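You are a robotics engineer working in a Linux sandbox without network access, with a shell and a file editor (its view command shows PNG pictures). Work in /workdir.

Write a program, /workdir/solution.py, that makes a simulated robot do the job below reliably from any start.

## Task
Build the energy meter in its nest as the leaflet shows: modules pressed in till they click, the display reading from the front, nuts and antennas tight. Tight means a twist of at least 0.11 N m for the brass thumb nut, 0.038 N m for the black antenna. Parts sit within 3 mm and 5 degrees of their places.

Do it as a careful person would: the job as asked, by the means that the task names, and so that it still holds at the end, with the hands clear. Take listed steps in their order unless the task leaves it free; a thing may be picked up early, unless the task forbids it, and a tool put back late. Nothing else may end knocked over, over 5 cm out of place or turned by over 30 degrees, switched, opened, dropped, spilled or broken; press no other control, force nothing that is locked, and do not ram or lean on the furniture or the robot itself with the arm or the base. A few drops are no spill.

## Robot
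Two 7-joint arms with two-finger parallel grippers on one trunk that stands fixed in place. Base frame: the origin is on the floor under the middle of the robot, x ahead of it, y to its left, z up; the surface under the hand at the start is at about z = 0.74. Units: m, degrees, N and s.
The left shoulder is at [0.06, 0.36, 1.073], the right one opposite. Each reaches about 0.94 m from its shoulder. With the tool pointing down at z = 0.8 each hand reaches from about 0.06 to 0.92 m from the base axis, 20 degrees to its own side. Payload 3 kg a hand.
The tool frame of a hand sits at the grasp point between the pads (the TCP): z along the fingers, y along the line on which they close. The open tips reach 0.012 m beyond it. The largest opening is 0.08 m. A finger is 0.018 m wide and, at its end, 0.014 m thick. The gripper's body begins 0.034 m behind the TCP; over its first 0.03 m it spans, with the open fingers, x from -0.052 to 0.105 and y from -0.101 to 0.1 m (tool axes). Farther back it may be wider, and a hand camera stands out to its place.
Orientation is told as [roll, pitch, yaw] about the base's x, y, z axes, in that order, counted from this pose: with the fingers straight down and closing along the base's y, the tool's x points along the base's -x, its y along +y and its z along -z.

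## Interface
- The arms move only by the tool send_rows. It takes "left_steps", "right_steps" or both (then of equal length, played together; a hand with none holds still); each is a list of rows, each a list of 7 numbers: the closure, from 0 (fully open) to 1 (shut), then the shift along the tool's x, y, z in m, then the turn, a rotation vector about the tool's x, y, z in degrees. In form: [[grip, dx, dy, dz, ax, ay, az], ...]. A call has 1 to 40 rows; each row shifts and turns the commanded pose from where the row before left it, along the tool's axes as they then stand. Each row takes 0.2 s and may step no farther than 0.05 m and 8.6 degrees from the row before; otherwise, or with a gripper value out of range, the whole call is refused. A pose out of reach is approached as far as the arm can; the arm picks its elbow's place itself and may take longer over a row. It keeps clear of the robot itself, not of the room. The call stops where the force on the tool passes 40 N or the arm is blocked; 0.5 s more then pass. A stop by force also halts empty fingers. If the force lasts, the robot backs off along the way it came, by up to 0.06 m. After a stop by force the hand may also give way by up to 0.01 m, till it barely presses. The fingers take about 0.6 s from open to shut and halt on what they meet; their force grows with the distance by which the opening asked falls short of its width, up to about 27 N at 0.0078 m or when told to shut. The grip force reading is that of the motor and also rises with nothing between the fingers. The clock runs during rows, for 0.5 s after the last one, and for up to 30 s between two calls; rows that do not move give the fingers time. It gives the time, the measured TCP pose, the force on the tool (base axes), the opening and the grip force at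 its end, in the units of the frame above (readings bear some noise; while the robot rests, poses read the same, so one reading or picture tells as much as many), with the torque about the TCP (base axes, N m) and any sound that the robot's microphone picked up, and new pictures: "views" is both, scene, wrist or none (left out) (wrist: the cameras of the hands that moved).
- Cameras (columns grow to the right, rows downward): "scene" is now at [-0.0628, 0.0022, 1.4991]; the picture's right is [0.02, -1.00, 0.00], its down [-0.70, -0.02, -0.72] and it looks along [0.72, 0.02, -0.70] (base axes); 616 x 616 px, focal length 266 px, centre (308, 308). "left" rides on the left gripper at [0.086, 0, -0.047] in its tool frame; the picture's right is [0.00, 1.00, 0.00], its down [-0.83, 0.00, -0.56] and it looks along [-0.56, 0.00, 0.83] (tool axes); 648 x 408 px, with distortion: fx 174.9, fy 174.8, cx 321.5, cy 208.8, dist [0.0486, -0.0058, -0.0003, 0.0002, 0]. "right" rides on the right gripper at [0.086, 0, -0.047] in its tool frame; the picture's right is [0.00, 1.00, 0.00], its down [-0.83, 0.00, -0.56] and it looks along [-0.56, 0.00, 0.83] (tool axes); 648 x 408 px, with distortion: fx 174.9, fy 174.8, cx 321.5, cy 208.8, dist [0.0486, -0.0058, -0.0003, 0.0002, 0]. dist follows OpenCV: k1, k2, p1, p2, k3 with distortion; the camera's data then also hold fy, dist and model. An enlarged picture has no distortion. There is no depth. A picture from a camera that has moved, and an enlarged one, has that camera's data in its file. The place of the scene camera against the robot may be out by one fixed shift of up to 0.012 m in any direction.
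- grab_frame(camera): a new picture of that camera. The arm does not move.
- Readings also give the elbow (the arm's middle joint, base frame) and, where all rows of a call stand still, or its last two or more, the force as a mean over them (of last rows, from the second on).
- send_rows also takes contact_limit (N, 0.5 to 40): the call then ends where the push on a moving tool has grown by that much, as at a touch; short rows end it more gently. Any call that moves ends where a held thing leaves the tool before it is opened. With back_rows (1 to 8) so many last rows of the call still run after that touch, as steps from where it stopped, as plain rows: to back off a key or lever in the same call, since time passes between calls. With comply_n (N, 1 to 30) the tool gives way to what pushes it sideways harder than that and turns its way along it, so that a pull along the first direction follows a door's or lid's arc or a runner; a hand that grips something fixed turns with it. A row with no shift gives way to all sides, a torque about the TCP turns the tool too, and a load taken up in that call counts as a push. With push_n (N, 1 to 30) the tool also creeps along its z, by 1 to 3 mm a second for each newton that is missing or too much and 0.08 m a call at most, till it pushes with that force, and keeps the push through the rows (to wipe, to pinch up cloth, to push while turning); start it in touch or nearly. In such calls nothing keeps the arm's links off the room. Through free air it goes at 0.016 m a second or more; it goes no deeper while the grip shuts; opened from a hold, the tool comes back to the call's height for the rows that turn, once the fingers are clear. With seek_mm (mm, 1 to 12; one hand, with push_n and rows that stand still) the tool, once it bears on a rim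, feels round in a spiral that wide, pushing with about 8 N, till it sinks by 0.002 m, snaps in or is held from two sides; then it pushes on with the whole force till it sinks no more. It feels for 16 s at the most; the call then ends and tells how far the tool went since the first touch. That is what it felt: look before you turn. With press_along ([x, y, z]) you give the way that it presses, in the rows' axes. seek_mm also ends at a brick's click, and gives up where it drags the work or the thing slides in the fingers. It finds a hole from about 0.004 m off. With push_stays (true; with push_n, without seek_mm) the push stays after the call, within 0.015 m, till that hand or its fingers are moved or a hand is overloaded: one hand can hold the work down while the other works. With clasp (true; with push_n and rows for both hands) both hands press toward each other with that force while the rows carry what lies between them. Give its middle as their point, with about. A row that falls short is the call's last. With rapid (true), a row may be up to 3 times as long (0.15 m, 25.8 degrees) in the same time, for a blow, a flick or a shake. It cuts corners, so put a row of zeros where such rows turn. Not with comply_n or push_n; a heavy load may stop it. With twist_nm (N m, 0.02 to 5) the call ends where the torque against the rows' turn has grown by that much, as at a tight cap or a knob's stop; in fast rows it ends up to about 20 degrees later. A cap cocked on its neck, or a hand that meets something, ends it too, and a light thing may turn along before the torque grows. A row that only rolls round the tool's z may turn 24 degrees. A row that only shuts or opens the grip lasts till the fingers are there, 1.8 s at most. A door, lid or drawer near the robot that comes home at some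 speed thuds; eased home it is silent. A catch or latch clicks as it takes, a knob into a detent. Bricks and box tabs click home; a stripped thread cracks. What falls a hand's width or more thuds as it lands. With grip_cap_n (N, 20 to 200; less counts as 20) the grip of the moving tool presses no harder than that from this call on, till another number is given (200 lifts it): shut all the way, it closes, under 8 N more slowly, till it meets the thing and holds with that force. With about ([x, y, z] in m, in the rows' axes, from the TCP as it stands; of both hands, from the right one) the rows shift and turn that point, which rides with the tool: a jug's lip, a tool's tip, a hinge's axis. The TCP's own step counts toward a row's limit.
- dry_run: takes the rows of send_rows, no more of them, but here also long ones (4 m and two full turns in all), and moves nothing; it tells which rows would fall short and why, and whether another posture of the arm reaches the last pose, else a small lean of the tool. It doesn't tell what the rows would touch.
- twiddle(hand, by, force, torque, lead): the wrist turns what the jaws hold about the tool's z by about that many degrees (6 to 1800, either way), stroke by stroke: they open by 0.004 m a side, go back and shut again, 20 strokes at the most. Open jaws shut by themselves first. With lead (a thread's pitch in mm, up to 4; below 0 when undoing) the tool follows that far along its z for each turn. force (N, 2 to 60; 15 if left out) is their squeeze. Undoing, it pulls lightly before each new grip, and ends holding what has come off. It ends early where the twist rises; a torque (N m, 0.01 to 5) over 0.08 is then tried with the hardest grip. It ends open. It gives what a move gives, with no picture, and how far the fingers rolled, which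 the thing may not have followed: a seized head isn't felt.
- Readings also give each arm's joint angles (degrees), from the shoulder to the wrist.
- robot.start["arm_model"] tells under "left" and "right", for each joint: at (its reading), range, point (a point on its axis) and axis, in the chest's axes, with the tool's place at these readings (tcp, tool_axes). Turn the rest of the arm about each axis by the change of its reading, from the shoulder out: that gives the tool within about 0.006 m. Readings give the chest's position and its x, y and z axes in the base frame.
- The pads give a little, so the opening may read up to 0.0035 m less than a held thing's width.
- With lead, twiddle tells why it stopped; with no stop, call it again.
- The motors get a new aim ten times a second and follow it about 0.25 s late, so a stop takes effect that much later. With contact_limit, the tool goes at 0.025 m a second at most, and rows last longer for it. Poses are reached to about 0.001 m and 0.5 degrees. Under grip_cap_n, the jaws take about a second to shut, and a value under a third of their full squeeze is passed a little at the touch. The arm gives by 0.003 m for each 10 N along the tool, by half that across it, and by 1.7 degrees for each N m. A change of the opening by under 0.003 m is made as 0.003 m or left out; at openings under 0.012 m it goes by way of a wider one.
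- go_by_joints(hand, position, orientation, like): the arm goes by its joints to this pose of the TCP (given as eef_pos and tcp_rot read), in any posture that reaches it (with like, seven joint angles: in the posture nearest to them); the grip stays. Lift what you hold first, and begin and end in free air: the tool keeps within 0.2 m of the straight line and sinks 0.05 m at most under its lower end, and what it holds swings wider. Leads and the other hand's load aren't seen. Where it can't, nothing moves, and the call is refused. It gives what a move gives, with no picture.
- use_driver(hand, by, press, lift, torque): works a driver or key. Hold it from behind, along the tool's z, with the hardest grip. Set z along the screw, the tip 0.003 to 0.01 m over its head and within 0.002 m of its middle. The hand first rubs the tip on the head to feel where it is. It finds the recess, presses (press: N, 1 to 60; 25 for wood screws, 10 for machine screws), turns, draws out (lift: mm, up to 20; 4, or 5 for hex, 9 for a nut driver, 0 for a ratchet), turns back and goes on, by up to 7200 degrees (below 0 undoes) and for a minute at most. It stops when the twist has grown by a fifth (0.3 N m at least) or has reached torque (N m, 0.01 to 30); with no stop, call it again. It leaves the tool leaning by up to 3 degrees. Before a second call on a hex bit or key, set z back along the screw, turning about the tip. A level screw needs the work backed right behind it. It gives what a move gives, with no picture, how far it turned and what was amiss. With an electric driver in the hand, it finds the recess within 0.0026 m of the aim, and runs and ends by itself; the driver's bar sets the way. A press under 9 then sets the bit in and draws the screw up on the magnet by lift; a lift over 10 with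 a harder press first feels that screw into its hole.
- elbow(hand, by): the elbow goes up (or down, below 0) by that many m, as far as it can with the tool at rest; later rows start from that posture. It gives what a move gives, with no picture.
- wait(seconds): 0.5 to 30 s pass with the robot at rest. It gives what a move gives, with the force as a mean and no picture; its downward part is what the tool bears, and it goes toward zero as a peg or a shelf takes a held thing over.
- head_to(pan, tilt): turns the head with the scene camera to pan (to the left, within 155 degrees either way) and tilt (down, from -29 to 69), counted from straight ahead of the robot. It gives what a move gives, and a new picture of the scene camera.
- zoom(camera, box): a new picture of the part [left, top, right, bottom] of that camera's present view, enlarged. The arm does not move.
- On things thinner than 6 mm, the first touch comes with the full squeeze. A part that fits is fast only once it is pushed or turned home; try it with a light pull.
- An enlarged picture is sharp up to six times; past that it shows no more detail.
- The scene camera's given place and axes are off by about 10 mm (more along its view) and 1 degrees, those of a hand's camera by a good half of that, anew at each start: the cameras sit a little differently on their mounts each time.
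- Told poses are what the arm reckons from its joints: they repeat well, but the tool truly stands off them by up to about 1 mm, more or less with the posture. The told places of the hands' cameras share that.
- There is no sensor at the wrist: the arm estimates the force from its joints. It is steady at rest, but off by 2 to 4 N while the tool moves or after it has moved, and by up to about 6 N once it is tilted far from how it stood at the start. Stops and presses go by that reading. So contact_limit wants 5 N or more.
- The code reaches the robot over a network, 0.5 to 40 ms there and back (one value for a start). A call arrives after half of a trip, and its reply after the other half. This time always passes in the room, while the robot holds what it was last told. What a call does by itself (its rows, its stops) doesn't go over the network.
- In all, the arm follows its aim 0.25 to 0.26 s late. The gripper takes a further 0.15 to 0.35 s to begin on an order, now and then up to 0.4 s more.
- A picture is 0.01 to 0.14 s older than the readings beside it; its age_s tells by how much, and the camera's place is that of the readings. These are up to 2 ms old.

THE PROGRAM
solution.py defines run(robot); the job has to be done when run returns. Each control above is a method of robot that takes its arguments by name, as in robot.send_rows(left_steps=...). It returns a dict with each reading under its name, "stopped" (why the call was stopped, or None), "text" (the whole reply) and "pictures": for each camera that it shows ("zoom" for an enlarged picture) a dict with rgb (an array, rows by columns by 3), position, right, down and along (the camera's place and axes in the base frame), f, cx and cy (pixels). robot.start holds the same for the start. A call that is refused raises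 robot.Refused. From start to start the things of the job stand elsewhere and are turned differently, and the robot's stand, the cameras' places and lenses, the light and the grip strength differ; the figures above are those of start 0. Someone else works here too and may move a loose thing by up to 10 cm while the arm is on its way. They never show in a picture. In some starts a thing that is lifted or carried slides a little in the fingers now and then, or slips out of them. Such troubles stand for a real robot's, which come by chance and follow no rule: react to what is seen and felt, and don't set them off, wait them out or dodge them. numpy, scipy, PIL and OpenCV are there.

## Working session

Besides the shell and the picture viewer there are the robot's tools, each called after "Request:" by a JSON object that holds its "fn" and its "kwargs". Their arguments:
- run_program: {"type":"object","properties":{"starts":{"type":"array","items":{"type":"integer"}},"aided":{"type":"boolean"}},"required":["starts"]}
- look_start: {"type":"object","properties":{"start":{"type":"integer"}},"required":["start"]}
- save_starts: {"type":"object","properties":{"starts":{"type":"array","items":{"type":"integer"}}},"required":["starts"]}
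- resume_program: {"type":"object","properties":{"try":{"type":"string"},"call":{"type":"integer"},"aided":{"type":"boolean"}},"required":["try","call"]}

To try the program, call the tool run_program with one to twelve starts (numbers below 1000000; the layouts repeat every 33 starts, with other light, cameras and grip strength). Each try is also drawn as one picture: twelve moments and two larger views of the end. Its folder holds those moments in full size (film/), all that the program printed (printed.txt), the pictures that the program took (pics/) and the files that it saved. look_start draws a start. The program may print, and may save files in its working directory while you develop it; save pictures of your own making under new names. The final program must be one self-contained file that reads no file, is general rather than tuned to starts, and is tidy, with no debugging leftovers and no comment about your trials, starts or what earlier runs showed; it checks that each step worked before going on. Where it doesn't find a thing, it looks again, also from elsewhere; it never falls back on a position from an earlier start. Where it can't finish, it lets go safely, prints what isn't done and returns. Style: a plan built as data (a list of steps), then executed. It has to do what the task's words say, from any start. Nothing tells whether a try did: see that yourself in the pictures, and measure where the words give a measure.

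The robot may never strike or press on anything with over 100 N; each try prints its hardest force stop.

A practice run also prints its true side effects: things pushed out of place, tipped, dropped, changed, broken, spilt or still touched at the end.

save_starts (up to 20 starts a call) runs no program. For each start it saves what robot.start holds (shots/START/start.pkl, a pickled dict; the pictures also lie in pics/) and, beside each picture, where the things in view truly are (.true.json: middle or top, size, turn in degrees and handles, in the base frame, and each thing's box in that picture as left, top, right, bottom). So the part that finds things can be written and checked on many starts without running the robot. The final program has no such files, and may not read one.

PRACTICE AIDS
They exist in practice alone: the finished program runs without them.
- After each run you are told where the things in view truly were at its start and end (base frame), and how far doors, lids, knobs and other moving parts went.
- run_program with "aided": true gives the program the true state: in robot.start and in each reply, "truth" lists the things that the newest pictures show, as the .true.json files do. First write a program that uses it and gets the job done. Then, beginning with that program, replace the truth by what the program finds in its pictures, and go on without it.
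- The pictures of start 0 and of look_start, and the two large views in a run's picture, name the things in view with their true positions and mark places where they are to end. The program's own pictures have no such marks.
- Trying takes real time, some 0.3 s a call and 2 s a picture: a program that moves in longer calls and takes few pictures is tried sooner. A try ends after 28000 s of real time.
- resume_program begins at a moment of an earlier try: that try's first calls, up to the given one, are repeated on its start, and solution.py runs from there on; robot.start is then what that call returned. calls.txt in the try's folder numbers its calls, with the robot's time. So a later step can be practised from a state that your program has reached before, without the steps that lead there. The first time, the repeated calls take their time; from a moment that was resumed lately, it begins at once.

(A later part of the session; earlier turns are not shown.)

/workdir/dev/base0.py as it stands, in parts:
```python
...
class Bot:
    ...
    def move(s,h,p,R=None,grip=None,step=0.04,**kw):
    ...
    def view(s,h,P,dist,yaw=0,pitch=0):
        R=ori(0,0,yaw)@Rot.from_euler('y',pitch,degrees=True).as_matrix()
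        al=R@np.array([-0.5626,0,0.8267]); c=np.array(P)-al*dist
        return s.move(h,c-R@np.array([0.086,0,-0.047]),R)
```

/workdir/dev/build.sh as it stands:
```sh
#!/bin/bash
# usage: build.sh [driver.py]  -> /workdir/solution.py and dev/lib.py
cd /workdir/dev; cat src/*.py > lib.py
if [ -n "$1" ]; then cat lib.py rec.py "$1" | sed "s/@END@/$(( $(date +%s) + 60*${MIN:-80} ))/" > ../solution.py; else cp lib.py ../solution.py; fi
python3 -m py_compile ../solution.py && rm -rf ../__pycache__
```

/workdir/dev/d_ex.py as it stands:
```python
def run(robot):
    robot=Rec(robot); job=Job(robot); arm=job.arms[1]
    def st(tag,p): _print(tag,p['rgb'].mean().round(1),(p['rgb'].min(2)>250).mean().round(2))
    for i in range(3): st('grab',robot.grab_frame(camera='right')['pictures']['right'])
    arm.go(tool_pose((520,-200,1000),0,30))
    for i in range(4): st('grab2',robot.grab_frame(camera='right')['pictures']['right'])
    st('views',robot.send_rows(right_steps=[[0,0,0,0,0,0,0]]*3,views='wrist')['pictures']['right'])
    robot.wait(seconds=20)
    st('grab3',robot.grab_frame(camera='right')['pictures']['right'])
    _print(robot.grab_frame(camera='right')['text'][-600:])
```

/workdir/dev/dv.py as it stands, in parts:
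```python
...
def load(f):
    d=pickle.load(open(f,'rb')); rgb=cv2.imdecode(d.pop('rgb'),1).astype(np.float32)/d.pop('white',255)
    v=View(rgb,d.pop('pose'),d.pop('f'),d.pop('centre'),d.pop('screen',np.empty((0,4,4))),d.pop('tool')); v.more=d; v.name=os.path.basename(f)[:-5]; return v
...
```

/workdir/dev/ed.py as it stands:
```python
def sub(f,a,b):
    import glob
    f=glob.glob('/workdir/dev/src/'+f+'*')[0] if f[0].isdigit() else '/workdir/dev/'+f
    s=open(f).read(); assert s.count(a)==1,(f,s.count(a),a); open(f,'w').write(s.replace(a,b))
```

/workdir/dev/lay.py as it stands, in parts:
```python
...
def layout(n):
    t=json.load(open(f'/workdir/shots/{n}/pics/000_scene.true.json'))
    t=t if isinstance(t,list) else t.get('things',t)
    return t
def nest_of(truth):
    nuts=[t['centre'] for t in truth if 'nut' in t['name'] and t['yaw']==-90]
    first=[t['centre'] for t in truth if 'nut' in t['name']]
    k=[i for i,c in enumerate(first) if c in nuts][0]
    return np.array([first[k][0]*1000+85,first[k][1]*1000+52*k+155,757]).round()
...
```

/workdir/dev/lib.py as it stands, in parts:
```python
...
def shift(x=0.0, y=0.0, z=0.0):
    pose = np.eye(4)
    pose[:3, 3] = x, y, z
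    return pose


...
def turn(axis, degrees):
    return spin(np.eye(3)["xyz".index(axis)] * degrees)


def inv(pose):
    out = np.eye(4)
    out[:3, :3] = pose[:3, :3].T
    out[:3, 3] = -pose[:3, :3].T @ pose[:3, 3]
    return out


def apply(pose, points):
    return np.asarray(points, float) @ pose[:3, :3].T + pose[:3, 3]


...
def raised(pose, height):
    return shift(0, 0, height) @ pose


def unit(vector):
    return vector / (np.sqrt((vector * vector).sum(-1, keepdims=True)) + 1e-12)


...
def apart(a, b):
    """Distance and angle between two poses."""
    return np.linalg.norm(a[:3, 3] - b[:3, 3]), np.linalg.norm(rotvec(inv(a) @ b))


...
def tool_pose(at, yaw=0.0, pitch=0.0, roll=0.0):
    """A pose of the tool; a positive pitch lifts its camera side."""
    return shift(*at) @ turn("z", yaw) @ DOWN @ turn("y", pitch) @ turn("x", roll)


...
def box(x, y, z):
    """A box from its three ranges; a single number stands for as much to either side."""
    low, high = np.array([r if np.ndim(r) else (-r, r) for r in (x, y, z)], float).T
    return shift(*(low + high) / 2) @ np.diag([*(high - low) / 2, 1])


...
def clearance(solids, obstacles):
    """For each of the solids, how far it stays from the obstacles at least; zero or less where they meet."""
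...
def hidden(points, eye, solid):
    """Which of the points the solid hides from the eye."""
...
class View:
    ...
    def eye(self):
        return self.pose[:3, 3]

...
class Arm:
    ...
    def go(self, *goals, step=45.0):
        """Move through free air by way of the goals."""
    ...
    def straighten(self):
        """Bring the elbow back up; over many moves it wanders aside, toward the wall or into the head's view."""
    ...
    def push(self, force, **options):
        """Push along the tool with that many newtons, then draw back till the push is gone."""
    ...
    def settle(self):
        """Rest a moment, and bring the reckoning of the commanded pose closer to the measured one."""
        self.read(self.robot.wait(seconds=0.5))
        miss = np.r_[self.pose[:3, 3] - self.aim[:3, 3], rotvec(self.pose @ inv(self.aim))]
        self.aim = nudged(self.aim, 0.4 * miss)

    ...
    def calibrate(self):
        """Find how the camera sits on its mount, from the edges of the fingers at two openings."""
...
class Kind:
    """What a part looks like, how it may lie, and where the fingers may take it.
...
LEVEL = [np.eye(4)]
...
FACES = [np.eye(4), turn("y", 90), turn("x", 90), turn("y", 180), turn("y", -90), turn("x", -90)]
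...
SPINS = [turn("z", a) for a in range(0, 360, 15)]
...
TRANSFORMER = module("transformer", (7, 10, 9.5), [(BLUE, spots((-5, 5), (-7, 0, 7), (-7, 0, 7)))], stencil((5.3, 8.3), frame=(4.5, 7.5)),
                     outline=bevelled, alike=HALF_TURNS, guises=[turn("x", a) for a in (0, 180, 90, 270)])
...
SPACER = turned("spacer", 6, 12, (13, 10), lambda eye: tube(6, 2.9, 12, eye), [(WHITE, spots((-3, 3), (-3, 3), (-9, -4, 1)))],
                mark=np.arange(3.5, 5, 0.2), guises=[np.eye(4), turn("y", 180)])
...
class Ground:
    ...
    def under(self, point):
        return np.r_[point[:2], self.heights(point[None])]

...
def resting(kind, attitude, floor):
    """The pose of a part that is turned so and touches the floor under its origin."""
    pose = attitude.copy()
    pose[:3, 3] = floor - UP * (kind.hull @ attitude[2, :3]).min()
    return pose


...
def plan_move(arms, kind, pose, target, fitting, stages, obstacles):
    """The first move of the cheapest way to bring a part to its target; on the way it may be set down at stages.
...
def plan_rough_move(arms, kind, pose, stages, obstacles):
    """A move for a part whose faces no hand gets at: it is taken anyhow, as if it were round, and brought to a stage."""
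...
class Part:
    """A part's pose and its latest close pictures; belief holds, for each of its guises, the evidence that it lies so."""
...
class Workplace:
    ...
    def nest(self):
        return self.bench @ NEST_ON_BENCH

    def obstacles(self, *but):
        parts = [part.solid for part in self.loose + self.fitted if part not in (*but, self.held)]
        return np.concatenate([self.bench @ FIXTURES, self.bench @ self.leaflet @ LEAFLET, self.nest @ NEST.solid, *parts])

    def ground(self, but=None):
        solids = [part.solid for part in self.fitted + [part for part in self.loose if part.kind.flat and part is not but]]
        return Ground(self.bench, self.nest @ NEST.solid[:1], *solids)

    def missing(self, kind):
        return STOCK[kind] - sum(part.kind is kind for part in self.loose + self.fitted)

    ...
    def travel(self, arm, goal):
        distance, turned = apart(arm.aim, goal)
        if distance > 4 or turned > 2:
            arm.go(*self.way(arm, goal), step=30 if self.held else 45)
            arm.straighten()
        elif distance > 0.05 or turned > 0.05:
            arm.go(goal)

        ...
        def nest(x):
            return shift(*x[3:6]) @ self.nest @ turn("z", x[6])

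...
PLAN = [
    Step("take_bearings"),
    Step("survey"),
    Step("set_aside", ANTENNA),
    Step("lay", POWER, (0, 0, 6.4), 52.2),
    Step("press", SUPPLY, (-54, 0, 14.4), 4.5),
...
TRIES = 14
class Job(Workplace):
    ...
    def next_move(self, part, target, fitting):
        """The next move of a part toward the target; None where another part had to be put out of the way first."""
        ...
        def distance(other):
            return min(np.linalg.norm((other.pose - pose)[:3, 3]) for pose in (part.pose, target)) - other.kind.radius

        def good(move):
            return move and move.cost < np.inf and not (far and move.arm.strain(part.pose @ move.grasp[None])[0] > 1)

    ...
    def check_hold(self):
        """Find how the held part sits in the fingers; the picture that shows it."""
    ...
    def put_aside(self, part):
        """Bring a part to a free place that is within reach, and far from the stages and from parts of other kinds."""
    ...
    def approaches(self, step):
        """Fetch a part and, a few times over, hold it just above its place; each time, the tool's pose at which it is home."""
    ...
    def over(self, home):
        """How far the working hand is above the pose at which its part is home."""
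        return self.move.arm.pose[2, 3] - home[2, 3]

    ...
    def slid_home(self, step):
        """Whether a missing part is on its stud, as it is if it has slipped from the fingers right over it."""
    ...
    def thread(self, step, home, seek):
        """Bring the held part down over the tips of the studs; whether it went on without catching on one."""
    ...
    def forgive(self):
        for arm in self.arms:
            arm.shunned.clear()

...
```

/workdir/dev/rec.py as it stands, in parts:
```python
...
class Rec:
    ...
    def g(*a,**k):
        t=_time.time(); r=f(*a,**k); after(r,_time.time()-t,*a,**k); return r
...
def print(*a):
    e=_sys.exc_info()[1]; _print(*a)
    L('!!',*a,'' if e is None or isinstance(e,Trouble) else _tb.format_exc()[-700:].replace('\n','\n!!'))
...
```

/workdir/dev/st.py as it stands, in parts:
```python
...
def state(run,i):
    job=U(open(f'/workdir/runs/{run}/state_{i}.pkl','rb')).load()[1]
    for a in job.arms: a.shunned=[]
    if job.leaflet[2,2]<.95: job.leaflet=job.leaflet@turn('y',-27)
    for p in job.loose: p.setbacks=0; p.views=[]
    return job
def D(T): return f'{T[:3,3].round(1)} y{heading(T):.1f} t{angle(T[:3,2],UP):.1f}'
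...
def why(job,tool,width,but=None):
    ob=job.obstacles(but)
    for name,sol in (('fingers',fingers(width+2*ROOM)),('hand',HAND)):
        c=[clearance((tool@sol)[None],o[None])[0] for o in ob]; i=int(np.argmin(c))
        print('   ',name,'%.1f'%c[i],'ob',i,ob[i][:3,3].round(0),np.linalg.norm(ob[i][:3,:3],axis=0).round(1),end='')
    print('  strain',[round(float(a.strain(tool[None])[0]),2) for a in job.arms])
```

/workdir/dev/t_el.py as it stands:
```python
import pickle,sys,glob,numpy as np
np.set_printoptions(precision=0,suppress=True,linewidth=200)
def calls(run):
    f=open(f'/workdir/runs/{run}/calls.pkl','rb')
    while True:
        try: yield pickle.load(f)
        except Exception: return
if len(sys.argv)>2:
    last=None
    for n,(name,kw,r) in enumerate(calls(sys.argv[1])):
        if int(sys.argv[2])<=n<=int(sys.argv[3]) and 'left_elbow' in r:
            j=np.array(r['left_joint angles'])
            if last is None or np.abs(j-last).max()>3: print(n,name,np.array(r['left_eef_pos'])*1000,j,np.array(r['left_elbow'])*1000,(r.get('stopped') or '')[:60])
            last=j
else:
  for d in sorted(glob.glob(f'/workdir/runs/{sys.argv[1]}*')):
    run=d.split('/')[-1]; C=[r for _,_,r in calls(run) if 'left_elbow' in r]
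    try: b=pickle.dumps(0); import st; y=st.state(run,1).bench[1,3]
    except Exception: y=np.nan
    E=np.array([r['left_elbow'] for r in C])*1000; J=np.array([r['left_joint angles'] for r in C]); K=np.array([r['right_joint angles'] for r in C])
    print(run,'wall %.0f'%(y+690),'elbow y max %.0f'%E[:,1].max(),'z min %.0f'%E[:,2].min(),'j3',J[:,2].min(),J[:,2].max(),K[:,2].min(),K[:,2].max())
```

```bash
cd /workdir/dev; cat > /tmp/a.py <<'E'
import sys; sys.argv=['x','none']
from t_el import *
import st
C=list(calls('025_start30'))
k=[n for n,c in enumerate(C) if 'right_elbow' in c[2] and abs(c[2]['right_joint angles'][2])>70]; print(k)
for n in range(k[0]-6,k[0]+8):
    name,kw,r=C[n]; print(n,name,{k:(len(v) if isinstance(v,list) else v) for k,v in kw.items()},r.get('clock'),*(np.array(r.get(k,0))*s for k,s in (('right_eef_pos',1000),('right_tcp_rot',1),('right_joint angles',1),('right_elbow',1000))),r['text'][:300] if name=='dry_run' else '')
rows=[]
for d in sorted(glob.glob('/workdir/runs/02[345]*')):
    run=d.split('/')[-1]
    try: y=st.state(run,1).bench[1,3]
    except Exception: continue
    for n,(name,kw,r) in enumerate(calls(run)):
        if 'left_elbow' in r and 'left_steps' in kw and len(kw['left_steps'])>5: rows.append((r['left_elbow'][1]*1000,y+690-r['left_elbow'][1]*1000,run,n,np.array(r['left_eef_pos'])*1000,np.array(r['left_tcp_rot']),np.array(r['left_joint angles'])))
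for r in sorted(rows,key=lambda r:-r[0])[:14]: print('%.0f %.0f'%r[:2],*r[2:])
print(len(rows))
E
./p /tmp/a.py
```

```text
[602, 603, 604]
596 wait {'seconds': 0.5} 837.5 [315.6 -91.7 775.8] [  0.1 -12.   30.1] [ 59.8  18.4  -9.9 164.2   4.3 -13.7  16.4] [ 161.  -213.9 1347. ] 
597 zoom {'camera': 'right', 'box': 4} None 0 0 0 0 
598 send_rows {'right_steps': 13, 'contact_limit': 6} 841.1 [315.6 -91.6 756.2] [  0.1 -12.   30.1] [ 57.7  23.3  -8.  162.7   3.3 -17.1  17.4] [ 176.  -197.1 1331.1] 
599 send_rows {'right_steps': 3} 842.4 [315.6 -91.6 756.2] [  0.1 -12.   30.1] [ 57.7  23.3  -8.  162.7   3.3 -17.1  17.4] [ 176.  -197.1 1331.1] 
600 send_rows {'right_steps': 5} 843.9 [315.1 -92.  781.4] [  0.1 -12.   30.1] [ 60.6  16.9 -10.5 164.7   5.  -12.7  15.8] [ 155.9 -220.1 1351.9] 
601 dry_run {'right_steps': 18} None 0 0 0 0 every row is in reach
602 send_rows {'right_steps': 18} 848.6 [ 398.8 -455.6  999.8] [-0.1 -0.1 -0.1] [ 122.1   39.2 -136.7  157.7   31.1   56.9  -39.8] [  27.1 -200.  1356.1] 
603 elbow {'hand': 'right', 'by': 0.3} 849.9 [ 399.3 -455.4 1000.4] [-0.2 -0.1 -0.1] [ 141.8   31.9 -156.5  158.8   15.4   51.8  -27.5] [  -1.2 -270.9 1381.1] 
604 send_rows {'right_steps': 5} 851.4 [ 398.9 -455.1 1050.4] [-0.2 -0.1 -0.1] [ 129.    40.6 -146.7  153.7   23.4   63.7  -35.2] [  -1.1 -212.  1358.1] 
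605 go_by_joints {'hand': 'right', 'position': 3, 'orientation': 3, 'like': 7} 856.5 [ 520.  -200.3 1050.5] [0.  0.1 0.1] [ 19.6  -8.9  -0.5 132.    0.   57.1  19.1] [  91.  -349.9 1398. ] 
606 send_rows {'right_steps': 9} 858.8 [ 399.6 -454.7  999.5] [0.1 0.1 0.2] [  2.2 -30.8 -18.5 158.9 -11.9  51.3  -6.5] [ -34.1 -390.1 1384.9] 
607 dry_run {'left_steps': 18} None 0 0 0 0 every row is in reach
608 send_rows {'left_steps': 18} 863.0 [ 399.3 -454.7  999.5] [0.  0.1 0.1] [  2.1 -30.8 -18.4 158.9 -12.   51.3  -6.4] [ -34.1 -390.1 1384.9] 
609 wait {'seconds': 0.5} 864.0 [ 399.5 -454.7  999.5] [0.  0.1 0.1] [  2.1 -30.8 -18.4 158.9 -12.   51.3  -6.4] [ -33.2 -390.2 1385. ] 
525 205 023_start10 248 [401.5 454.8 999.7] [-0.1  0.  -0.2] [-143.5   45.3  127.6  156.3  -39.6   61.9   15.2]
508 172 024_start0 1617 [400.6 454.9 999.4] [0.  0.1 0. ] [ 33.1 -42.6 -49.4 156.7 -36.4  60.   12.8]
508 172 023_start0 787 [442.7 115.6 778.1] [   0.1  -35.1 -119.8] [-45.   52.5  56.8 140.2 -25.5  24.3 -90.2]
503 227 024_start17 282 [445.2 108.7 779.9] [  -0.1  -37.1 -119.9] [-43.8  52.4  56.8 139.4 -19.8  24.7 -94.6]
500 180 024_start0 223 [399.6 455.3 999.7] [ 0.1 -0.1 -0.1] [ 31.3 -41.9 -47.8 157.1 -35.2  59.1  11.6]
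498 232 025_start26 495 [400.7 455.2 999.4] [-0.3  0.  -0.3] [ 31.  -41.3 -47.6 157.  -34.4  58.7  10.8]
496 284 025_start28 315 [400.  455.1 999.6] [ 0.   0.1 -0.1] [ 30.5 -41.  -47.  157.1 -34.2  58.6  10.9]
487 192 024_start11 327 [401.1 456.1 998.7] [ 0.  -0.1 -0.2] [ 28.7 -39.6 -45.5 157.2 -32.6  57.4   9.4]
486 194 024_start0 644 [384.6 118.1 776.9] [  -0.1  -35.2 -119.7] [-43.3  45.   56.2 150.8 -13.4  15.6 -98.3]
479 201 024_start0 305 [ 399.2  454.9 1001.3] [ 0.   0.1 -0.1] [ 26.7 -39.2 -43.3 157.4 -30.9  57.4   8.4]
477 353 025_start25 379 [ 401.4  453.9 1000.8] [ 0.2  0.1 -0.3] [ 26.6 -38.3 -42.9 157.2 -30.5  56.9   8.1]
476 204 025_start23 108 [487.1 455.7 794.7] [  -0.1  -24.4 -105.2] [ -48.3   23.3   28.8  138.7   14.9   36.1 -138.5]
474 256 024_start17 473 [445.8 109.  777.6] [   0.   -36.9 -119.9] [ -38.8   47.1   54.3  139.8   -6.    23.  -104.6]
472 209 024_start15 75 [490.9 454.1 827.4] [   0.1  -11.9 -150.1] [ -59.3   19.9   43.4  140.1  -17.4   38.2 -151.5]
3668
```

```bash
cd /workdir/dev; cat > /tmp/a.py <<'E'
import pickle,glob,numpy as np
np.set_printoptions(precision=0,suppress=True,linewidth=200)
L=[];R=[]
for f in glob.glob('/workdir/shots/*/start.pkl'):
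    s=pickle.load(open(f,'rb')); L.append(s['left_eef_pos']); R.append(s['right_eef_pos'])
L=np.array(L)*1000;R=np.array(R)*1000
print(L.min(0),L.max(0),R.min(0),R.max(0))
E
./p /tmp/a.py; cat lay.py | head -30; cat t_plan.py | head -40; cat d_exp.py
```

```text
[408.  41. 986.] [ 688.  275. 1093.] [ 399. -408.  987.] [ 632. -188. 1095.]
import json,numpy as np,pickle
def layout(n):
    t=json.load(open(f'/workdir/shots/{n}/pics/000_scene.true.json'))
    t=t if isinstance(t,list) else t.get('things',t)
    return t
def nest_of(truth):
    nuts=[t['centre'] for t in truth if 'nut' in t['name'] and t['yaw']==-90]
    first=[t['centre'] for t in truth if 'nut' in t['name']]
    k=[i for i,c in enumerate(first) if c in nuts][0]
    return np.array([first[k][0]*1000+85,first[k][1]*1000+52*k+155,757]).round()
if __name__=='__main__':
  for n in range(20):
    t=layout(n)
    try: c=nest_of(t)
    except Exception as e: print(n,'?',len(t)); c=np.array([645,-10,757])
    s=f'{n} nest {c[0]:.0f},{c[1]:.0f}: '
    for a in t:
        p=np.array(a['centre'])*1000-[c[0],c[1],0]; nm=a['name'].split(); k={'spacer':'S','transformer':'T','nut':'N','cover':'C'}.get(nm[-1],nm[0][:3])
        if a['yaw']==-90 and a['tilt']==0: continue
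        s+=f"{k}({p[0]:.0f},{p[1]:.0f},{p[2]-740:.0f}"+(f" y{a['yaw']:.0f}" if k not in 'SN' or a['tilt'] else '')+(f" t{a['tilt']}" if a['tilt'] else '')+') '
    print(s)
from dv import *
from lay import *
import time,types
K={'power':POWER,'logic':LOGIC,'cover':COVER,'radio':RADIO,'display':DISPLAY,'supply':SUPPLY,'nut':NUT,'spacer':SPACER,'transformer':TRANSFORMER,'antenna':ANTENNA}
def kindof(t): return [k for n,k in K.items() if n in t['name']][0]
def truthposes(kind,t):
    """candidate poses"""
    c=np.array(t['centre'])*1000; Z=turn('z',t['yaw']); tl=t['tilt']
    if kind.flat:
        return [shift(*c)@Z@shift(0,0,-(kind.hull[:,2].max()+kind.hull[:,2].min())/2)]
    if tl==0: return [shift(*c)@Z]
    if tl==180: return [shift(*c)@Z@turn('x',180)]
    h=np.diff(t['foot_top_z'])[0]*1000
    if kind is SPACER: return [shift(*c)@Z@turn('y',90)]
    # yaw is that of the x axis unless vertical
    if h>18: return [shift(*c)@Z@turn('x',s*tl) for s in (1,-1)]
    return [shift(*c)@Z@turn('y',s*tl) for s in (1,-1)]
NESTS={0:(645,-10),7:(695,140),11:(645,-60)}
if __name__=='__main__':
  s=pickle.load(open('/workdir/shots/0/start.pkl','rb')); rb=types.SimpleNamespace(start=s); arms=[Arm(rb,'left'),Arm(rb,'right')]
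  for k in K.values(): t=time.time(); print(k.name,len(grasps_for(k).poses),'%.1f'%(time.time()-t))
  for n in map(int,sys.argv[1:]):
    tr=layout(n); N=nest_of(tr); B=shift(N[0],N[1],740); nest=B@NEST_ON_BENCH
    parts=[[kindof(t),truthposes(kindof(t),t)[n%2-1]] for t in tr]
    T={POWER:[(0,0,6)],SUPPLY:[(-54,0,14)],TRANSFORMER:[(x,0,15.5) for x in (-22,2,26)],SPACER:[(*s,18) for s in STUDS],LOGIC:[(0,0,31.6)],DISPLAY:[(-48,0,38.1)],RADIO:[(22,0,38)],COVER:[(-15,0,49.6)],NUT:[(*s,56.1) for s in STUDS]}
    fixed=np.concatenate([B@FIXTURES,B@shift(0,20,0)@LEAFLET_ON_BENCH@LEAFLET,nest@NEST.solid])
    print('layout',n,N)
    for k,ts in T.items():
        for p,tg in zip([p for p in parts if p[0] is k],ts):
            tg=nest@shift(*tg); obs=np.concatenate([fixed]+[q[1]@q[0].solid for q in parts if q is not p]); out=''; t0=time.time()
            for it in range(5):
                try: m=plan_move(arms,k,p[1],tg,True,[np.array([440,y,740.]) for y in (-80,60,-200)],obs)
                except Trouble as e: out+=' FAIL '+desc(inv(B)@p[1]); break
                out+=f' [{m.arm.name[0]} {tool_angles(m.start@m.grasp).round()[:2]}>{tool_angles(m.goal@m.grasp).round()[:2]} c{m.cost:.1f}]'; p[1]=m.goal
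                if m.last: break
            p[1]=tg
            if it or 'FAIL' in out: print('  ',k.name,out,'%.1fs'%(time.time()-t0))
def _pictures(job,part,tag):
    place=part.pose[:3,3]
    for yaw,slant,dist in ((0,28,130+part.kind.radius),(90,10,125),(180,52,130),(-90,70,130)):
        try:
            arm=job.visit(job.handiest(place),place,dist,yaw,slant,part); v=job.close_up(arm,part); _rec(tag,_kn(part.kind),[v],part.pose,share=slant/100)
        except Trouble as e: L('  no view',e)
def _pose_it(job,step):
    part=_chaos['part']; floor=job.stages(part)[0]
    job.fetch(part,resting(part.kind,_chaos['attitude'],floor),False); job.set_down(job.move.goal)
    _pictures(job,part,_chaos['tag']); truths(job,part.kind.name.split()[-1])
def _cycle(job,step):
    part=job.choose(step.kind) if not job.missing(step.kind) else None
    if part is None:
        before=list(job.loose); job.choose(step.kind); part=[p for p in job.loose if p not in before]
        if not part: raise Trouble('the dropped part was not found')
        part=part[0]; L('  FOUND',D(part.pose)); _chaos['part']=part
    elif _chaos.get('part') in job.loose: part=_chaos['part']
    _chaos['part']=part
    job.fetch(part,job.nest@shift(*step.at),True); job.check_hold(); L('  GOT',step)
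    _chaos['when']=lambda job:True
    try: job.travel(job.move.arm,raised(job.move.goal@job.move.grasp,step.entry+6))
    except Trouble as e: L('  dropped',e)
    _chaos['when']=lambda job:False
    job.recover(); truths(job,part.kind.name.split()[-1])
Job.pose_it=_pose_it; Job.cycle=_cycle
def posed(job,kind,attitude,tag,part=None):
    _ts[0]=_time.time(); _chaos.update(part=part or job.choose(kind),attitude=attitude,tag=tag); L('EXP',tag); job.carry_out(Step('pose_it',kind)); return _chaos['part']
def cycles(job,indices):
    for n,i in enumerate(itertools.cycle(indices)):
        _ts[0]=_time.time(); snap(job,f'c{n}'); L('CYCLE',n,PLAN[i])
        if not job.carry_out(replace(PLAN[i],action='cycle')):
            L('!! GAVE UP'); k=PLAN[i].kind; _chaos['part']=None
            if job.missing(k): STOCK[k]-=1
def run(robot):
    job=Job(Rec(robot)); n=which(robot); _chaos['job']=job; _rnd.seed(n+100); t=_time.time()
    def limited(indices):
        global _LIMIT
        _LIMIT=min(_LIMIT,t+55*60); cycles(job,indices)
    try:
        if n==0: steps(job,0,3); limited([16,19])
        elif n==2: steps(job,0,4); limited([8,8,11,11,5,5,7,7,4,4])
        elif n==19:
            _chaos['when']=lambda job:_rnd.random()<(0.0 if job.held.kind.flat else 0.15)
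            L('RESULT',steps(job,0,22))
        else: L('RESULT',steps(job,0,22))
        job.withdraw()
    except _Out: pass
```

```bash
cd /workdir/dev; cat > t_dist.py <<'E'
from lay import *
import cv2
im=np.full((800,1000,3),255,np.uint8)
P=lambda x,y:(int(500-y),int(380-x))
for x,y in (((-123,135),(-349,349)),((-147,350),(-700,-389)),((-150,320),(390,700)),((-33,33),(-96,96)),((176,260),(-208,208)),((-395,400),(-700,700))): cv2.rectangle(im,P(x[0],y[0]),P(x[1],y[1]),(0,0,0))
cols={'spacer':(0,160,200),'transformer':(255,0,0),'nut':(0,200,255),'cover':(128,128,128),'board':(0,160,0),'module':(0,0,255)}
out=[]
for n in range(990,1022):
    t=layout(n)
    try: c=nest_of(t)
    except Exception: print(n,'?'); continue
    out.append(tuple(c[:2]))
    for a in t:
        p=np.array(a['centre'])*1000-[c[0],c[1],0]; k=a['name'].split()[-1]
        cv2.circle(im,P(*p[:2]),7 if k in('cover','board') else 3,cols[k],-1 if not a['tilt'] else 1)
print(sorted(set(out)),[out.count(o) for o in sorted(set(out))]); cv2.imwrite('/tmp/m.png',im)
E
./p t_dist.py
```

```text
[(np.float64(645.0), np.float64(-10.0)), (np.float64(645.0), np.float64(40.0)), (np.float64(645.0), np.float64(90.0)), (np.float64(645.0), np.float64(140.0)), (np.float64(695.0), np.float64(-60.0)), (np.float64(695.0), np.float64(-10.0)), (np.float64(695.0), np.float64(40.0)), (np.float64(695.0), np.float64(90.0))] [3, 10, 4, 3, 1, 5, 3, 3]
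```

View /tmp/m.png

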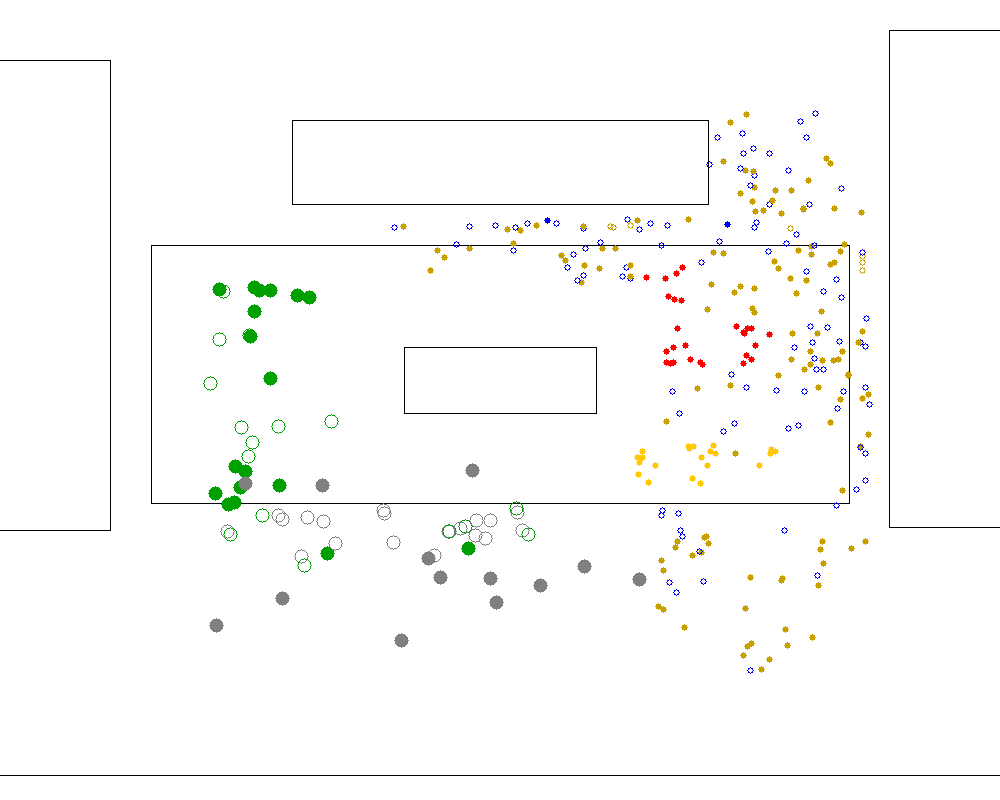

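```bash
cd /workdir/dev; cp -r src src_025; cat > /tmp/e.py <<'E'
from ed import sub
# detection of a board whose middle lies over a rail
sub('50',"out += [fit] * (not hidden(fit.pose[None, :3, 3], view.eye, known)[0])","out += [fit] * (not hidden(raised(fit.pose, 15 * kind.flat)[None, :3, 3], view.eye, known)[0])")
# leans
sub('40',"""    there along that frame's y, and how far the finger tips reach below it. Let go at one of its tilts, the part rocks
    back onto its face.
""","""    there along that frame's y, and how far the finger tips reach below it; a deep grip on a flat part may have one of
    the leans. Let go at one of its tilts, the part rocks back onto its face.
""")
sub('40',"    tilts: tuple = (0,)\n","    tilts: tuple = (0,)\n    leans: tuple = (0, 12, -12, 24, -24)\n")
sub('60',"for lean in ((0, 12, -12, 24, -24) if kind.flat and bite > 6 else (0,))]","for lean in (kind.leans if kind.flat and bite > 6 else (0,))]")
sub('60',"""    proxy, frame = Kind(kind.name, np.array([box(radius, radius, half)]), None, None, LEVEL, SPINS, grips, flat=True), shift(*pose[:3, 3])
""","""    proxy = Kind(kind.name, np.array([box(radius, radius, half)]), None, None, LEVEL, SPINS, grips, flat=True, leans=range(-40, 41, 10))
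    frame = shift(*pose[:3, 3])
""")
sub('80',"arm.push(32)","arm.push(30)")
sub('70','''        for arm in self.arms:
            arm.go(tool_pose((520, arm.side * 200, 1000), 0, 30))
            arm.calibrate()
            arm.go(arm.park)
''','''        for arm in self.arms:
            arm.retire()
        for arm in self.arms:
            arm.go(tool_pose((520, arm.side * 200, 1000), 0, 30))
            arm.calibrate()
            arm.retire()
''')
sub('30','''    def feel(self''','''    def retire(self):
        """Go to the parking pose from high above the table."""
        self.go(self.park)
        self.straighten()

    def feel(self''')
sub('80','''        def plan(*but):
            return plan_move(self.arms, part.kind, part.pose, target, fitting, stages, self.obstacles(part, *but))
''','''        def exact(*but):
            return plan_move(self.arms, part.kind, part.pose, target, fitting, stages, self.obstacles(part, *but))

        def rough(*but):
            return plan_rough_move(self.arms, part.kind, part.pose, stages, self.obstacles(part, *but))
''')
sub('80','''        if good(move := plan()):
            return move
        part.setbacks += 1
        for other in sorted((other for other in self.loose if not other.setbacks), key=distance)[:3]:
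            if distance(other) < 110 and good(plan(other)):
                return self.put_aside(other)
        if good(move := plan_rough_move(self.arms, part.kind, part.pose, stages, self.obstacles(part))):
            return move
''','''        near = sorted((other for other in self.loose if other is not part and not other.setbacks and distance(other) < 110), key=distance)[:4]
        for plan in (exact, rough):
            if good(move := plan()):
                return move
            part.setbacks += 1
            for others in [[other] for other in near] + [near] * (len(near) > 1):
                if good(plan(*others)):
                    return self.put_aside(others[0])
''')
sub('80','''        """Lower a part over the studs till it rests on what is under it; a board that catches gives way to their push."""
        if step.kind is SPACER and self.missing(SPACER) and self.slid_home(step):
            return
        aside = np.eye(4)
        for attempt, home in enumerate(self.approaches(step)):
            arm, part = self.move.arm, self.held
            self.travel(arm, raised(aside @ home, step.entry + 4))
            if self.thread(step, aside @ home, attempt > 0):
''','''        """Lower a part over the studs till it rests on what is under it."""
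        if step.kind is SPACER and self.missing(SPACER) and self.slid_home(step):
            return
        for home in self.approaches(step):
            arm, part = self.move.arm, self.held
            if self.thread(step, home):
''')
sub('80','''            if step.kind.flat:
                aside = aside @ shift(*0.9 * unit(arm.force * [1, 1, 0]))
''','')
sub('80','''    def thread(self, step, home, seek):
        """Bring the held part down over the tips of the studs; whether it went on without catching on one."""
        arm, grasp = self.move.arm, self.move.grasp
        arm.feel(raised(home, step.entry - 5), 10, step=1.5)
        arm.settle()
        if step.kind.flat:
            self.check_hold()
        elif seek and self.over(home) > step.entry - 3:
            arm.push(10, seek_mm=3)
        return self.over(home) < step.entry - 3 and apart(grasp, self.move.grasp)[1] < 2
''','''    def thread(self, step, home):
        """Bring the held part down over the tips of the studs, after each catch a little to another side; whether it went on."""
        arm, grasp = self.move.arm, self.move.grasp
        for _ in range(4):
            aim = PROBES[self.catches % len(PROBES)] @ home
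            if self.catches:
                arm.go(raised(aim, step.entry + 4))
            arm.feel(raised(aim, step.entry - 5), 10, step=1.5)
            arm.settle()
            caught = self.over(home) > step.entry - 3
            if caught or step.kind.flat:
                self.check_hold()
            swung = apart(grasp, self.move.grasp)[1] > 2
            if not caught and not swung:
                return True
            self.catches += 1
            if swung:
                break
            arm.go(raised(arm.aim, 4))
        return False
''')
sub('80',"HOVER = 40.0\n","PROBES = [shift(x, y) for x, y in ((0, 0), (0, 0), (0, -1.1), (0, 1.1), (-1.1, 0), (1.1, 0), (-1, -1), (1, 1), (-1, 1), (1, -1))]\nHOVER = 40.0\n")
sub('80','''        self.forgive()
        for self.attempt in range(TRIES):''','''        self.forgive()
        self.catches = 0
        for self.attempt in range(TRIES):''')
sub('70',"self.loose, self.fitted, self.last_seen, self.attempt = [], [], {}, 0\n","self.loose, self.fitted, self.last_seen = [], [], {}\n        self.attempt = self.catches = 0\n")
E
./p /tmp/e.py; ./build.sh d_ex.py
cat > t_feas.py <<'E'
import sys,time
from st import *
cv2.setNumThreads(1)
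rng=np.random.default_rng(int(sys.argv[1])); N=int(sys.argv[2])
job=state('025_start27',2)
class Did(Exception): pass
def did(w):
    def f(*a): raise Did(w)
    return f
job.put_aside=did('aside'); job.rake=did('rake')
zones={'bin':lambda:(rng.uniform(-140,250),rng.uniform(-371,-358)),'strip':lambda:(rng.uniform(148,162),rng.uniform(-220,120)),'corr':lambda:(rng.uniform(145,270),rng.uniform(-360,-215)),'edge':lambda:(rng.uniform(-120,132),rng.uniform(-352,-320)),'back':lambda:(rng.uniform(100,138),rng.uniform(-220,100))}
res={}
for i in range(N):
    job.bench=shift(rng.choice([645,695]),rng.choice([-60,-10,40,90,140]),740); job.leaflet=shift(176,rng.uniform(-10,45),0)
    z=rng.choice(list(zones)); kind=(TRANSFORMER,TRANSFORMER,SPACER)[rng.integers(3)]
    rest=FACES[rng.choice([1,1,1,4,2,0,3])] if kind is TRANSFORMER else FACES[rng.choice([0,0,0,1])]
    job.loose=[]; g=job.ground(); p=apply(job.bench,(*zones[z](),0))
    pose=resting(kind,turn('z',rng.uniform(0,360))@rest,g.under(p))
    if clearance((raised(pose,0.3)@kind.solid)[None],job.obstacles())[0]<0: continue
    part=Part(kind,pose); job.loose=[part]; t=time.time()
    step=[s for s in PLAN if s.kind is kind][0]
    try: m=job.next_move(part,job.nest@shift(*step.at),True); r='rough' if m.rough else 'ok' if m.cost<7 else 'dear'
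    except Did as e: r=str(e)
    except Trouble: r='FAIL'
    res.setdefault((z,kind.name),{}).setdefault(r,0); res[z,kind.name][r]+=1
    if r=='FAIL': print(z,kind.name,job.bench[:2,3],'leaflet %.0f'%job.leaflet[1,3],D(inv(job.bench)@pose),'%.0fs'%(time.time()-t),flush=True)
for k in sorted(res): print(str(k[0]),k[1],res[k])
E
(timeout 560 ./p t_feas.py 1 130 > /tmp/f1.txt 2>&1 &  timeout 560 ./p t_feas.py 2 130 > /tmp/f2.txt 2>&1; wait); grep -v "Warn\|yaw, pitch" /tmp/f1.txt /tmp/f2.txt -h
```

```text
bin transformer [695. 140.] leaflet 39 [ 159.7 -368.2    7. ] y-60.7 t90.0 1s
back spacer {'ok': 11}
back transformer {'ok': 17}
bin spacer {'rough': 4, 'ok': 5, 'rake': 2}
bin transformer {'rough': 10, 'ok': 3, 'FAIL': 1, 'rake': 2}
corr spacer {'ok': 5, 'rake': 5}
corr transformer {'rake': 5, 'rough': 4, 'ok': 7, 'dear': 2}
edge spacer {'ok': 9}
edge transformer {'ok': 10, 'rough': 5}
strip spacer {'rough': 1, 'ok': 8}
strip transformer {'rough': 3, 'ok': 8, 'dear': 1}
bin spacer [695. -60.] leaflet 29 [ -57.6 -369.6    6. ] y-29.9 t90.0 2s
back spacer {'ok': 17}
back transformer {'ok': 15}
bin spacer {'ok': 2, 'rake': 2, 'FAIL': 1, 'rough': 1}
bin transformer {'rough': 10, 'ok': 3, 'rake': 4}
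corr spacer {'ok': 3, 'dear': 2, 'rough': 1}
corr transformer {'ok': 7, 'rake': 7, 'rough': 2}
edge spacer {'ok': 6, 'rough': 1}
edge transformer {'ok': 11, 'dear': 2}
strip spacer {'ok': 7}
strip transformer {'dear': 4, 'ok': 17, 'rough': 4}
```

```bash
cd /workdir/dev; cat > /tmp/a.py <<'E'
from st import *
job=state('025_start27',2); job.loose=[]
for b,c,dz,w in (((695,140),(159.7,-368.2,7),1,27.6),((695,-60),(-57.6,-369.6,6),0,27)):
    job.bench=shift(*b,740); c=apply(job.bench,c); print(c)
    for y,p in ((90,30),(90,35),(90,40),(90,45),(90,50),(75,40),(105,40),(-90,-20),(-90,-30)): print(y,p,end=''); why(job,tool_pose(c+[0,0,dz],y,p)@shift(0,0,-12),w)
E
./p /tmp/a.py | cut -c1-200
```

```text
[ 854.7 -228.2  747. ]
90 30    fingers 3.6 ob 0 [695. 140. 715.] [600. 900.  25.]    hand 1.6 ob 15 [ 805. -420.  812.] [220.  140.   72.5]  strain [1.29, 1.29]
90 35    fingers 3.0 ob 0 [695. 140. 715.] [600. 900.  25.]    hand 11.4 ob 15 [ 805. -420.  812.] [220.  140.   72.5]  strain [1.29, 1.29]
90 40    fingers 2.4 ob 0 [695. 140. 715.] [600. 900.  25.]    hand 8.3 ob 18 [969. 130. 855.] [ 45.  209.  152.5]  strain [1.29, 1.29]
90 45    fingers 1.8 ob 0 [695. 140. 715.] [600. 900.  25.]    hand -0.1 ob 18 [969. 130. 855.] [ 45.  209.  152.5]  strain [1.29, 1.29]
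90 50    fingers 1.3 ob 0 [695. 140. 715.] [600. 900.  25.]    hand -7.8 ob 18 [969. 130. 855.] [ 45.  209.  152.5]  strain [1.29, 1.29]
75 40    fingers 0.1 ob 1 [701. 140. 744.] [129. 349.   4.]    hand -16.0 ob 18 [969. 130. 855.] [ 45.  209.  152.5]  strain [1.29, 1.29]
105 40    fingers 2.4 ob 0 [695. 140. 715.] [600. 900.  25.]    hand 7.1 ob 14 [ 796. -404.  780.] [248.5 155.5  40.5]  strain [1.29, 1.29]
-90 -20    fingers 5.0 ob 0 [695. 140. 715.] [600. 900.  25.]    hand -0.0 ob 14 [ 796. -404.  780.] [248.5 155.5  40.5]  strain [1.29, 1.29]
-90 -30    fingers 3.6 ob 0 [695. 140. 715.] [600. 900.  25.]    hand 4.7 ob 14 [ 796. -404.  780.] [248.5 155.5  40.5]  strain [1.29, 1.29]
[ 637.4 -429.6  746. ]
90 30    fingers 1.6 ob 0 [695. -60. 715.] [600. 900.  25.]    hand 0.2 ob 15 [ 805. -620.  812.] [220.  140.   72.5]  strain [1.61, 0.0]
90 35    fingers 1.0 ob 0 [695. -60. 715.] [600. 900.  25.]    hand 9.7 ob 5 [ 661. -364.  752.] [2.  2.  4.5]  strain [1.37, 0.0]
90 40    fingers 0.4 ob 0 [695. -60. 715.] [600. 900.  25.]    hand 5.6 ob 5 [ 661. -364.  752.] [2.  2.  4.5]  strain [1.29, 0.0]
90 45    fingers -0.0 ob 0 [695. -60. 715.] [600. 900.  25.]    hand 1.2 ob 1 [701. -60. 744.] [129. 349.   4.]  strain [1.29, 0.0]
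90 50    fingers -0.1 ob 0 [695. -60. 715.] [600. 900.  25.]    hand -0.0 ob 1 [701. -60. 744.] [129. 349.   4.]  strain [1.29, 0.0]
75 40    fingers -0.0 ob 1 [701. -60. 744.] [129. 349.   4.]    hand 2.8 ob 5 [ 661. -364.  752.] [2.  2.  4.5]  strain [1.29, 0.0]
105 40    fingers -0.0 ob 1 [701. -60. 744.] [129. 349.   4.]    hand 8.0 ob 1 [701. -60. 744.] [129. 349.   4.]  strain [2.03, 0.08]
-90 -20    fingers 3.0 ob 0 [695. -60. 715.] [600. 900.  25.]    hand -0.0 ob 14 [ 796. -604.  780.] [248.5 155.5  40.5]  strain [1.29, 1.42]
-90 -30    fingers 1.6 ob 0 [695. -60. 715.] [600. 900.  25.]    hand 2.3 ob 14 [ 796. -604.  780.] [248.5 155.5  40.5]  strain [1.29, 1.95]
```

```bash
cd /workdir/dev; cat t_rk.py | head -30; grep -h "STROKE" ../runs/*/log.txt | wc -l; grep -l "STROKE" ../runs/*/log.txt; for f in $(grep -l "STROKE" ../runs/*/log.txt); do echo $f; grep -A22 STROKE $f | grep "STROKE\|limit': 8\|locate \|TRI" | sed 's/ \+/ /g; s/send_rows//' | cut -c1-130; done
```

```text
from st import *
import sys,time
rng=np.random.default_rng(int(sys.argv[1]))
for run,leaf,at in (('023_start12',(175.3,0.2,0),(243,-306,7)),('023_start13',(150.9,39.3,.6),(243,-217,7)),('023_start10',(175.7,-4.9,1.2),(259,-300,7)))[int(sys.argv[1])::2]:
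    job=state(run,3); job.leaflet=shift(*leaf[:2],0)@turn('z',leaf[2]); keep=[p for p in job.loose if p.kind in (NUT,ANTENNA,DISPLAY,RADIO,COVER,SPACER)]
    print(run)
    for at in [at]+[(x,rng.uniform(-345,leaf[1]-235),0) for x in (160,170,180,190,200,215,230,260)]:
        k=TRANSFORMER; p=Part(k,resting(k,turn('z',rng.uniform(0,360))@turn('y',90),apply(job.bench,(*at[:2],0)))); job.loose=keep+[p]
        def fetch(rod,target,f):
            m=plan_move(job.arms,ANTENNA,rod.pose,target,True,job.stages(rod)[:6],job.obstacles(rod)); print('   fetch',m.arm.name,m.last,'%.1f'%m.cost,end='')
            m.arm=job.arms[1]; m.grasp=grasps_for(ANTENNA).poses[0]; job.move=m; job.held=rod
        class Done(Exception): pass
        def travel(arm,goal):
            s=raised(goal,-30); print(' stroke',DT(s),'strain %.2f'%arm.strain(s[None])[0],'room %.1f'%clearance((s@HAND)[None],job.obstacles(p))[0],'routes',len(list(routes(arm,goal,np.concatenate([HAND,fingers(12),inv(job.move.grasp)@ANTENNA.solid]),job.obstacles(),0)))); raise Done
        job.fetch=fetch; job.travel=travel; job.check_hold=lambda:0; job.arms[1].settle=lambda:0; job.put_aside=lambda o:print('   aside',o.kind.name); job.held=None
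        print('  ',np.round(at[:2]),end='')
        try:
            print(' view',[DT(viewpoint(job.arms[::-1],p.pose[:3,3],146,0,28,job.obstacles(p),())[1])],end='')
            m=job.next_move(p,job.nest@shift(-22,0,15.9),True)
            if m: print('   rough' if m.rough else '   ok',tool_angles(p.pose@m.grasp).round(),'cost %.1f strain %.2f'%(m.cost,m.arm.strain((p.pose@m.grasp)[None])[0]))
        except Done: pass
        except Trouble as e: print('   !!',e)
7
../runs/024_start10/log.txt
../runs/024_start12/log.txt
../runs/024_start13/log.txt
../runs/025_start20/log.txt
../runs/025_start23/log.txt
../runs/025_start24/log.txt
../runs/025_start25/log.txt
../runs/024_start10/log.txt
 388 1257s STROKE right [ 899.3 -260.2 807.4] [ 45. -20. 20.] [ 902.64 -261.65 739.46] [-74. 0.19 -0. ]
 392 1267s .  {'contact_limit': 8} [ 899.1 -260.9 807.6] F [0.3, -0.7, 1.4] gap 10.0 
 393 1273s .  {'contact_limit': 8} [ 825.2 -260.7 807.7] F [1.5, 0.9, -0.3] gap 10.0 
 411 1302s locate transformer 0.58 [ 838.5 -255. 746.4] y-28.6 t90.0 off [-1.27 -1.47 -0.08]
 441 1380s locate transformer 0.63 [ 316.9 -139.8 746.4] y-90.7 t90.0 off [-1.97 -0.44 -2.4 ]
../runs/024_start12/log.txt
 405 1241s STROKE right [ 929.2 -315.3 802.3] [-75. -10. -30.] [ 937.51 -316.06 739.42] [-72.87 12.87 -0. ]
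 408 1254s .  {'contact_limit': 8} [ 928.8 -315.3 801.7] F [-0.2, -2.7, 1.0] gap 10.2 
 409 1260s .  {'contact_limit': 8} [ 856.7 -302. 801.5] F [-0.4, -2.4, 0.4] gap 10.2 
 428 1290s locate transformer 0.76 [ 872.6 -314.2 746.2] y23.1 t90.0 off [-1.54 0.62 -0.25]
../runs/024_start13/log.txt
 393 1242s STROKE right [ 911. -351.8 807.2] [ 45. -20. 20.] [ 921.82 -339.75 739.19] [-64.07 37.03 -0. ]
 396 1252s .  {'contact_limit': 8} [ 911. -351.2 806.9] F [3.7, 0.5, -1.6] gap 10.0 
 397 1257s .  {'contact_limit': 8} [ 847.9 -313.7 806.7] F [3.4, -1.2, -1.5] gap 10.0 
 415 1286s locate transformer 0.15 [ 876.8 -296.9 749.2] y114.5 t90.0 off [-1.86 1.57 2.97]
 420 1294s TRI transformer 2 0.46 [ 878. -298.1 744.1] y96.4 t90.2 moved [ 1.15 -1.18 -5.07] 3s
 445 1345s locate transformer 0.74 [ 368.9 -119.5 746.5] y-159.1 t90.0 off [-0.79 1.42 0.49]
../runs/025_start20/log.txt
 386 1287s STROKE right [ 898.2 -265.1 799.5] [75. 10. 40.] [ 912.9 -275.71 739.9 ] [-69.55 25.27 -0. ]
 389 1302s .  {'contact_limit': 8} [ 897.4 -264.9 799.6] F [-0.9, -0.9, -1.6] gap 9.9 
 390 1309s .  {'contact_limit': 8} [ 829.2 -240.6 800.3] F [-0.7, -0.4, -1.8] gap 9.9 
 409 1353s locate transformer 0.23 [ 848.9 -254.9 746.7] y-34.2 t90.0 off [-3.08 -4.37 -0.18]
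 414 1362s TRI transformer 2 0.54 [ 849.8 -252. 746.6] y-92.4 t90.0 moved [ 0.94 2.9 -0.08] 3s
 438 1444s locate transformer 0.72 [380.2 -79.8 746.9] y-128.8 t90.0 off [-0.27 -0.89 1.13]
../runs/025_start23/log.txt
 475 1336s STROKE right [ 902.3 -252.5 807.9] [ 75. -20. 20.] [ 906.59 -251.03 739.85] [-51.38 -29.75 -0. ]
 478 1359s .  {'contact_limit': 8} [ 903. -252.1 809.4] F [0.3, -0.3, 0.9] gap 10.2 
 479 1367s .  {'contact_limit': 8} [ 851.4 -282.3 809.6] F [0.9, -0.2, 0.5] gap 10.2 
 497 1412s locate transformer 0.50 [ 860.7 -262.8 746.6] y84.0 t90.0 off [-1.66 -0.04 -0.29]
 502 1422s TRI transformer 2 0.63 [ 860.9 -262.4 746.5] y108.9 t90.0 moved [ 0.26 0.43 -0.03] 2s
 530 1483s locate transformer 0.70 [488.5 -20.1 749.8] y39.3 t90.0 off [0.37 0.04 0.5 ]
../runs/025_start24/log.txt
 494 1372s STROKE right [ 877.7 -281.5 800.7] [90. 30. 30.] [ 885.77 -300.72 740.11] [-36.77 13.38 -0. ]
 498 1389s .  {'contact_limit': 8} [ 879. -280. 799.4] F [-1.7, -1.6, 0.6] gap 10.4 
 499 1393s .  {'contact_limit': 8} [ 842.4 -266.9 799. ] F [-1.2, -2.0, -0.7] gap 10.0 
 518 1433s locate transformer 0.60 [ 857.4 -299.8 747.1] y-10.7 t90.0 off [ 0.16 -0.12 0. ]
../runs/025_start25/log.txt
 724 1987s STROKE right [ 904.7 -109.5 797.4] [-75. 10. -40.] [ 912.31 -107.61 739.29] [-64.15 -36.88 -0. ]
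 728 2008s .  {'contact_limit': 8} [ 904.2 -110.4 798. ] F [0.9, 0.8, 1.1] gap 10.0 
 729 2017s .  {'contact_limit': 8} [ 839.1 -147.8 797.6] F [1.2, 0.3, 0.7] gap 10.0 
 753 2068s locate spacer 0.37 [ 856.7 -130. 751.2] y-0.0 t0.0 off [-1.18 -0.54 -0.06]
 757 2077s TRI spacer 2 0.56 [ 857.6 -129.3 751.2] y-0.0 t0.0 moved [ 0.88 0.63 -0.05] 0s
 783 2137s locate spacer 0.33 [379.1 -99.5 751.3] y0.0 t0.0 off [-0.57 0.92 0.17]
 788 2148s TRI spacer 2 0.49 [379.2 -99.5 751.3] y-0.0 t0.0 moved [ 0.18 -0.02 -0.02] 0s
```

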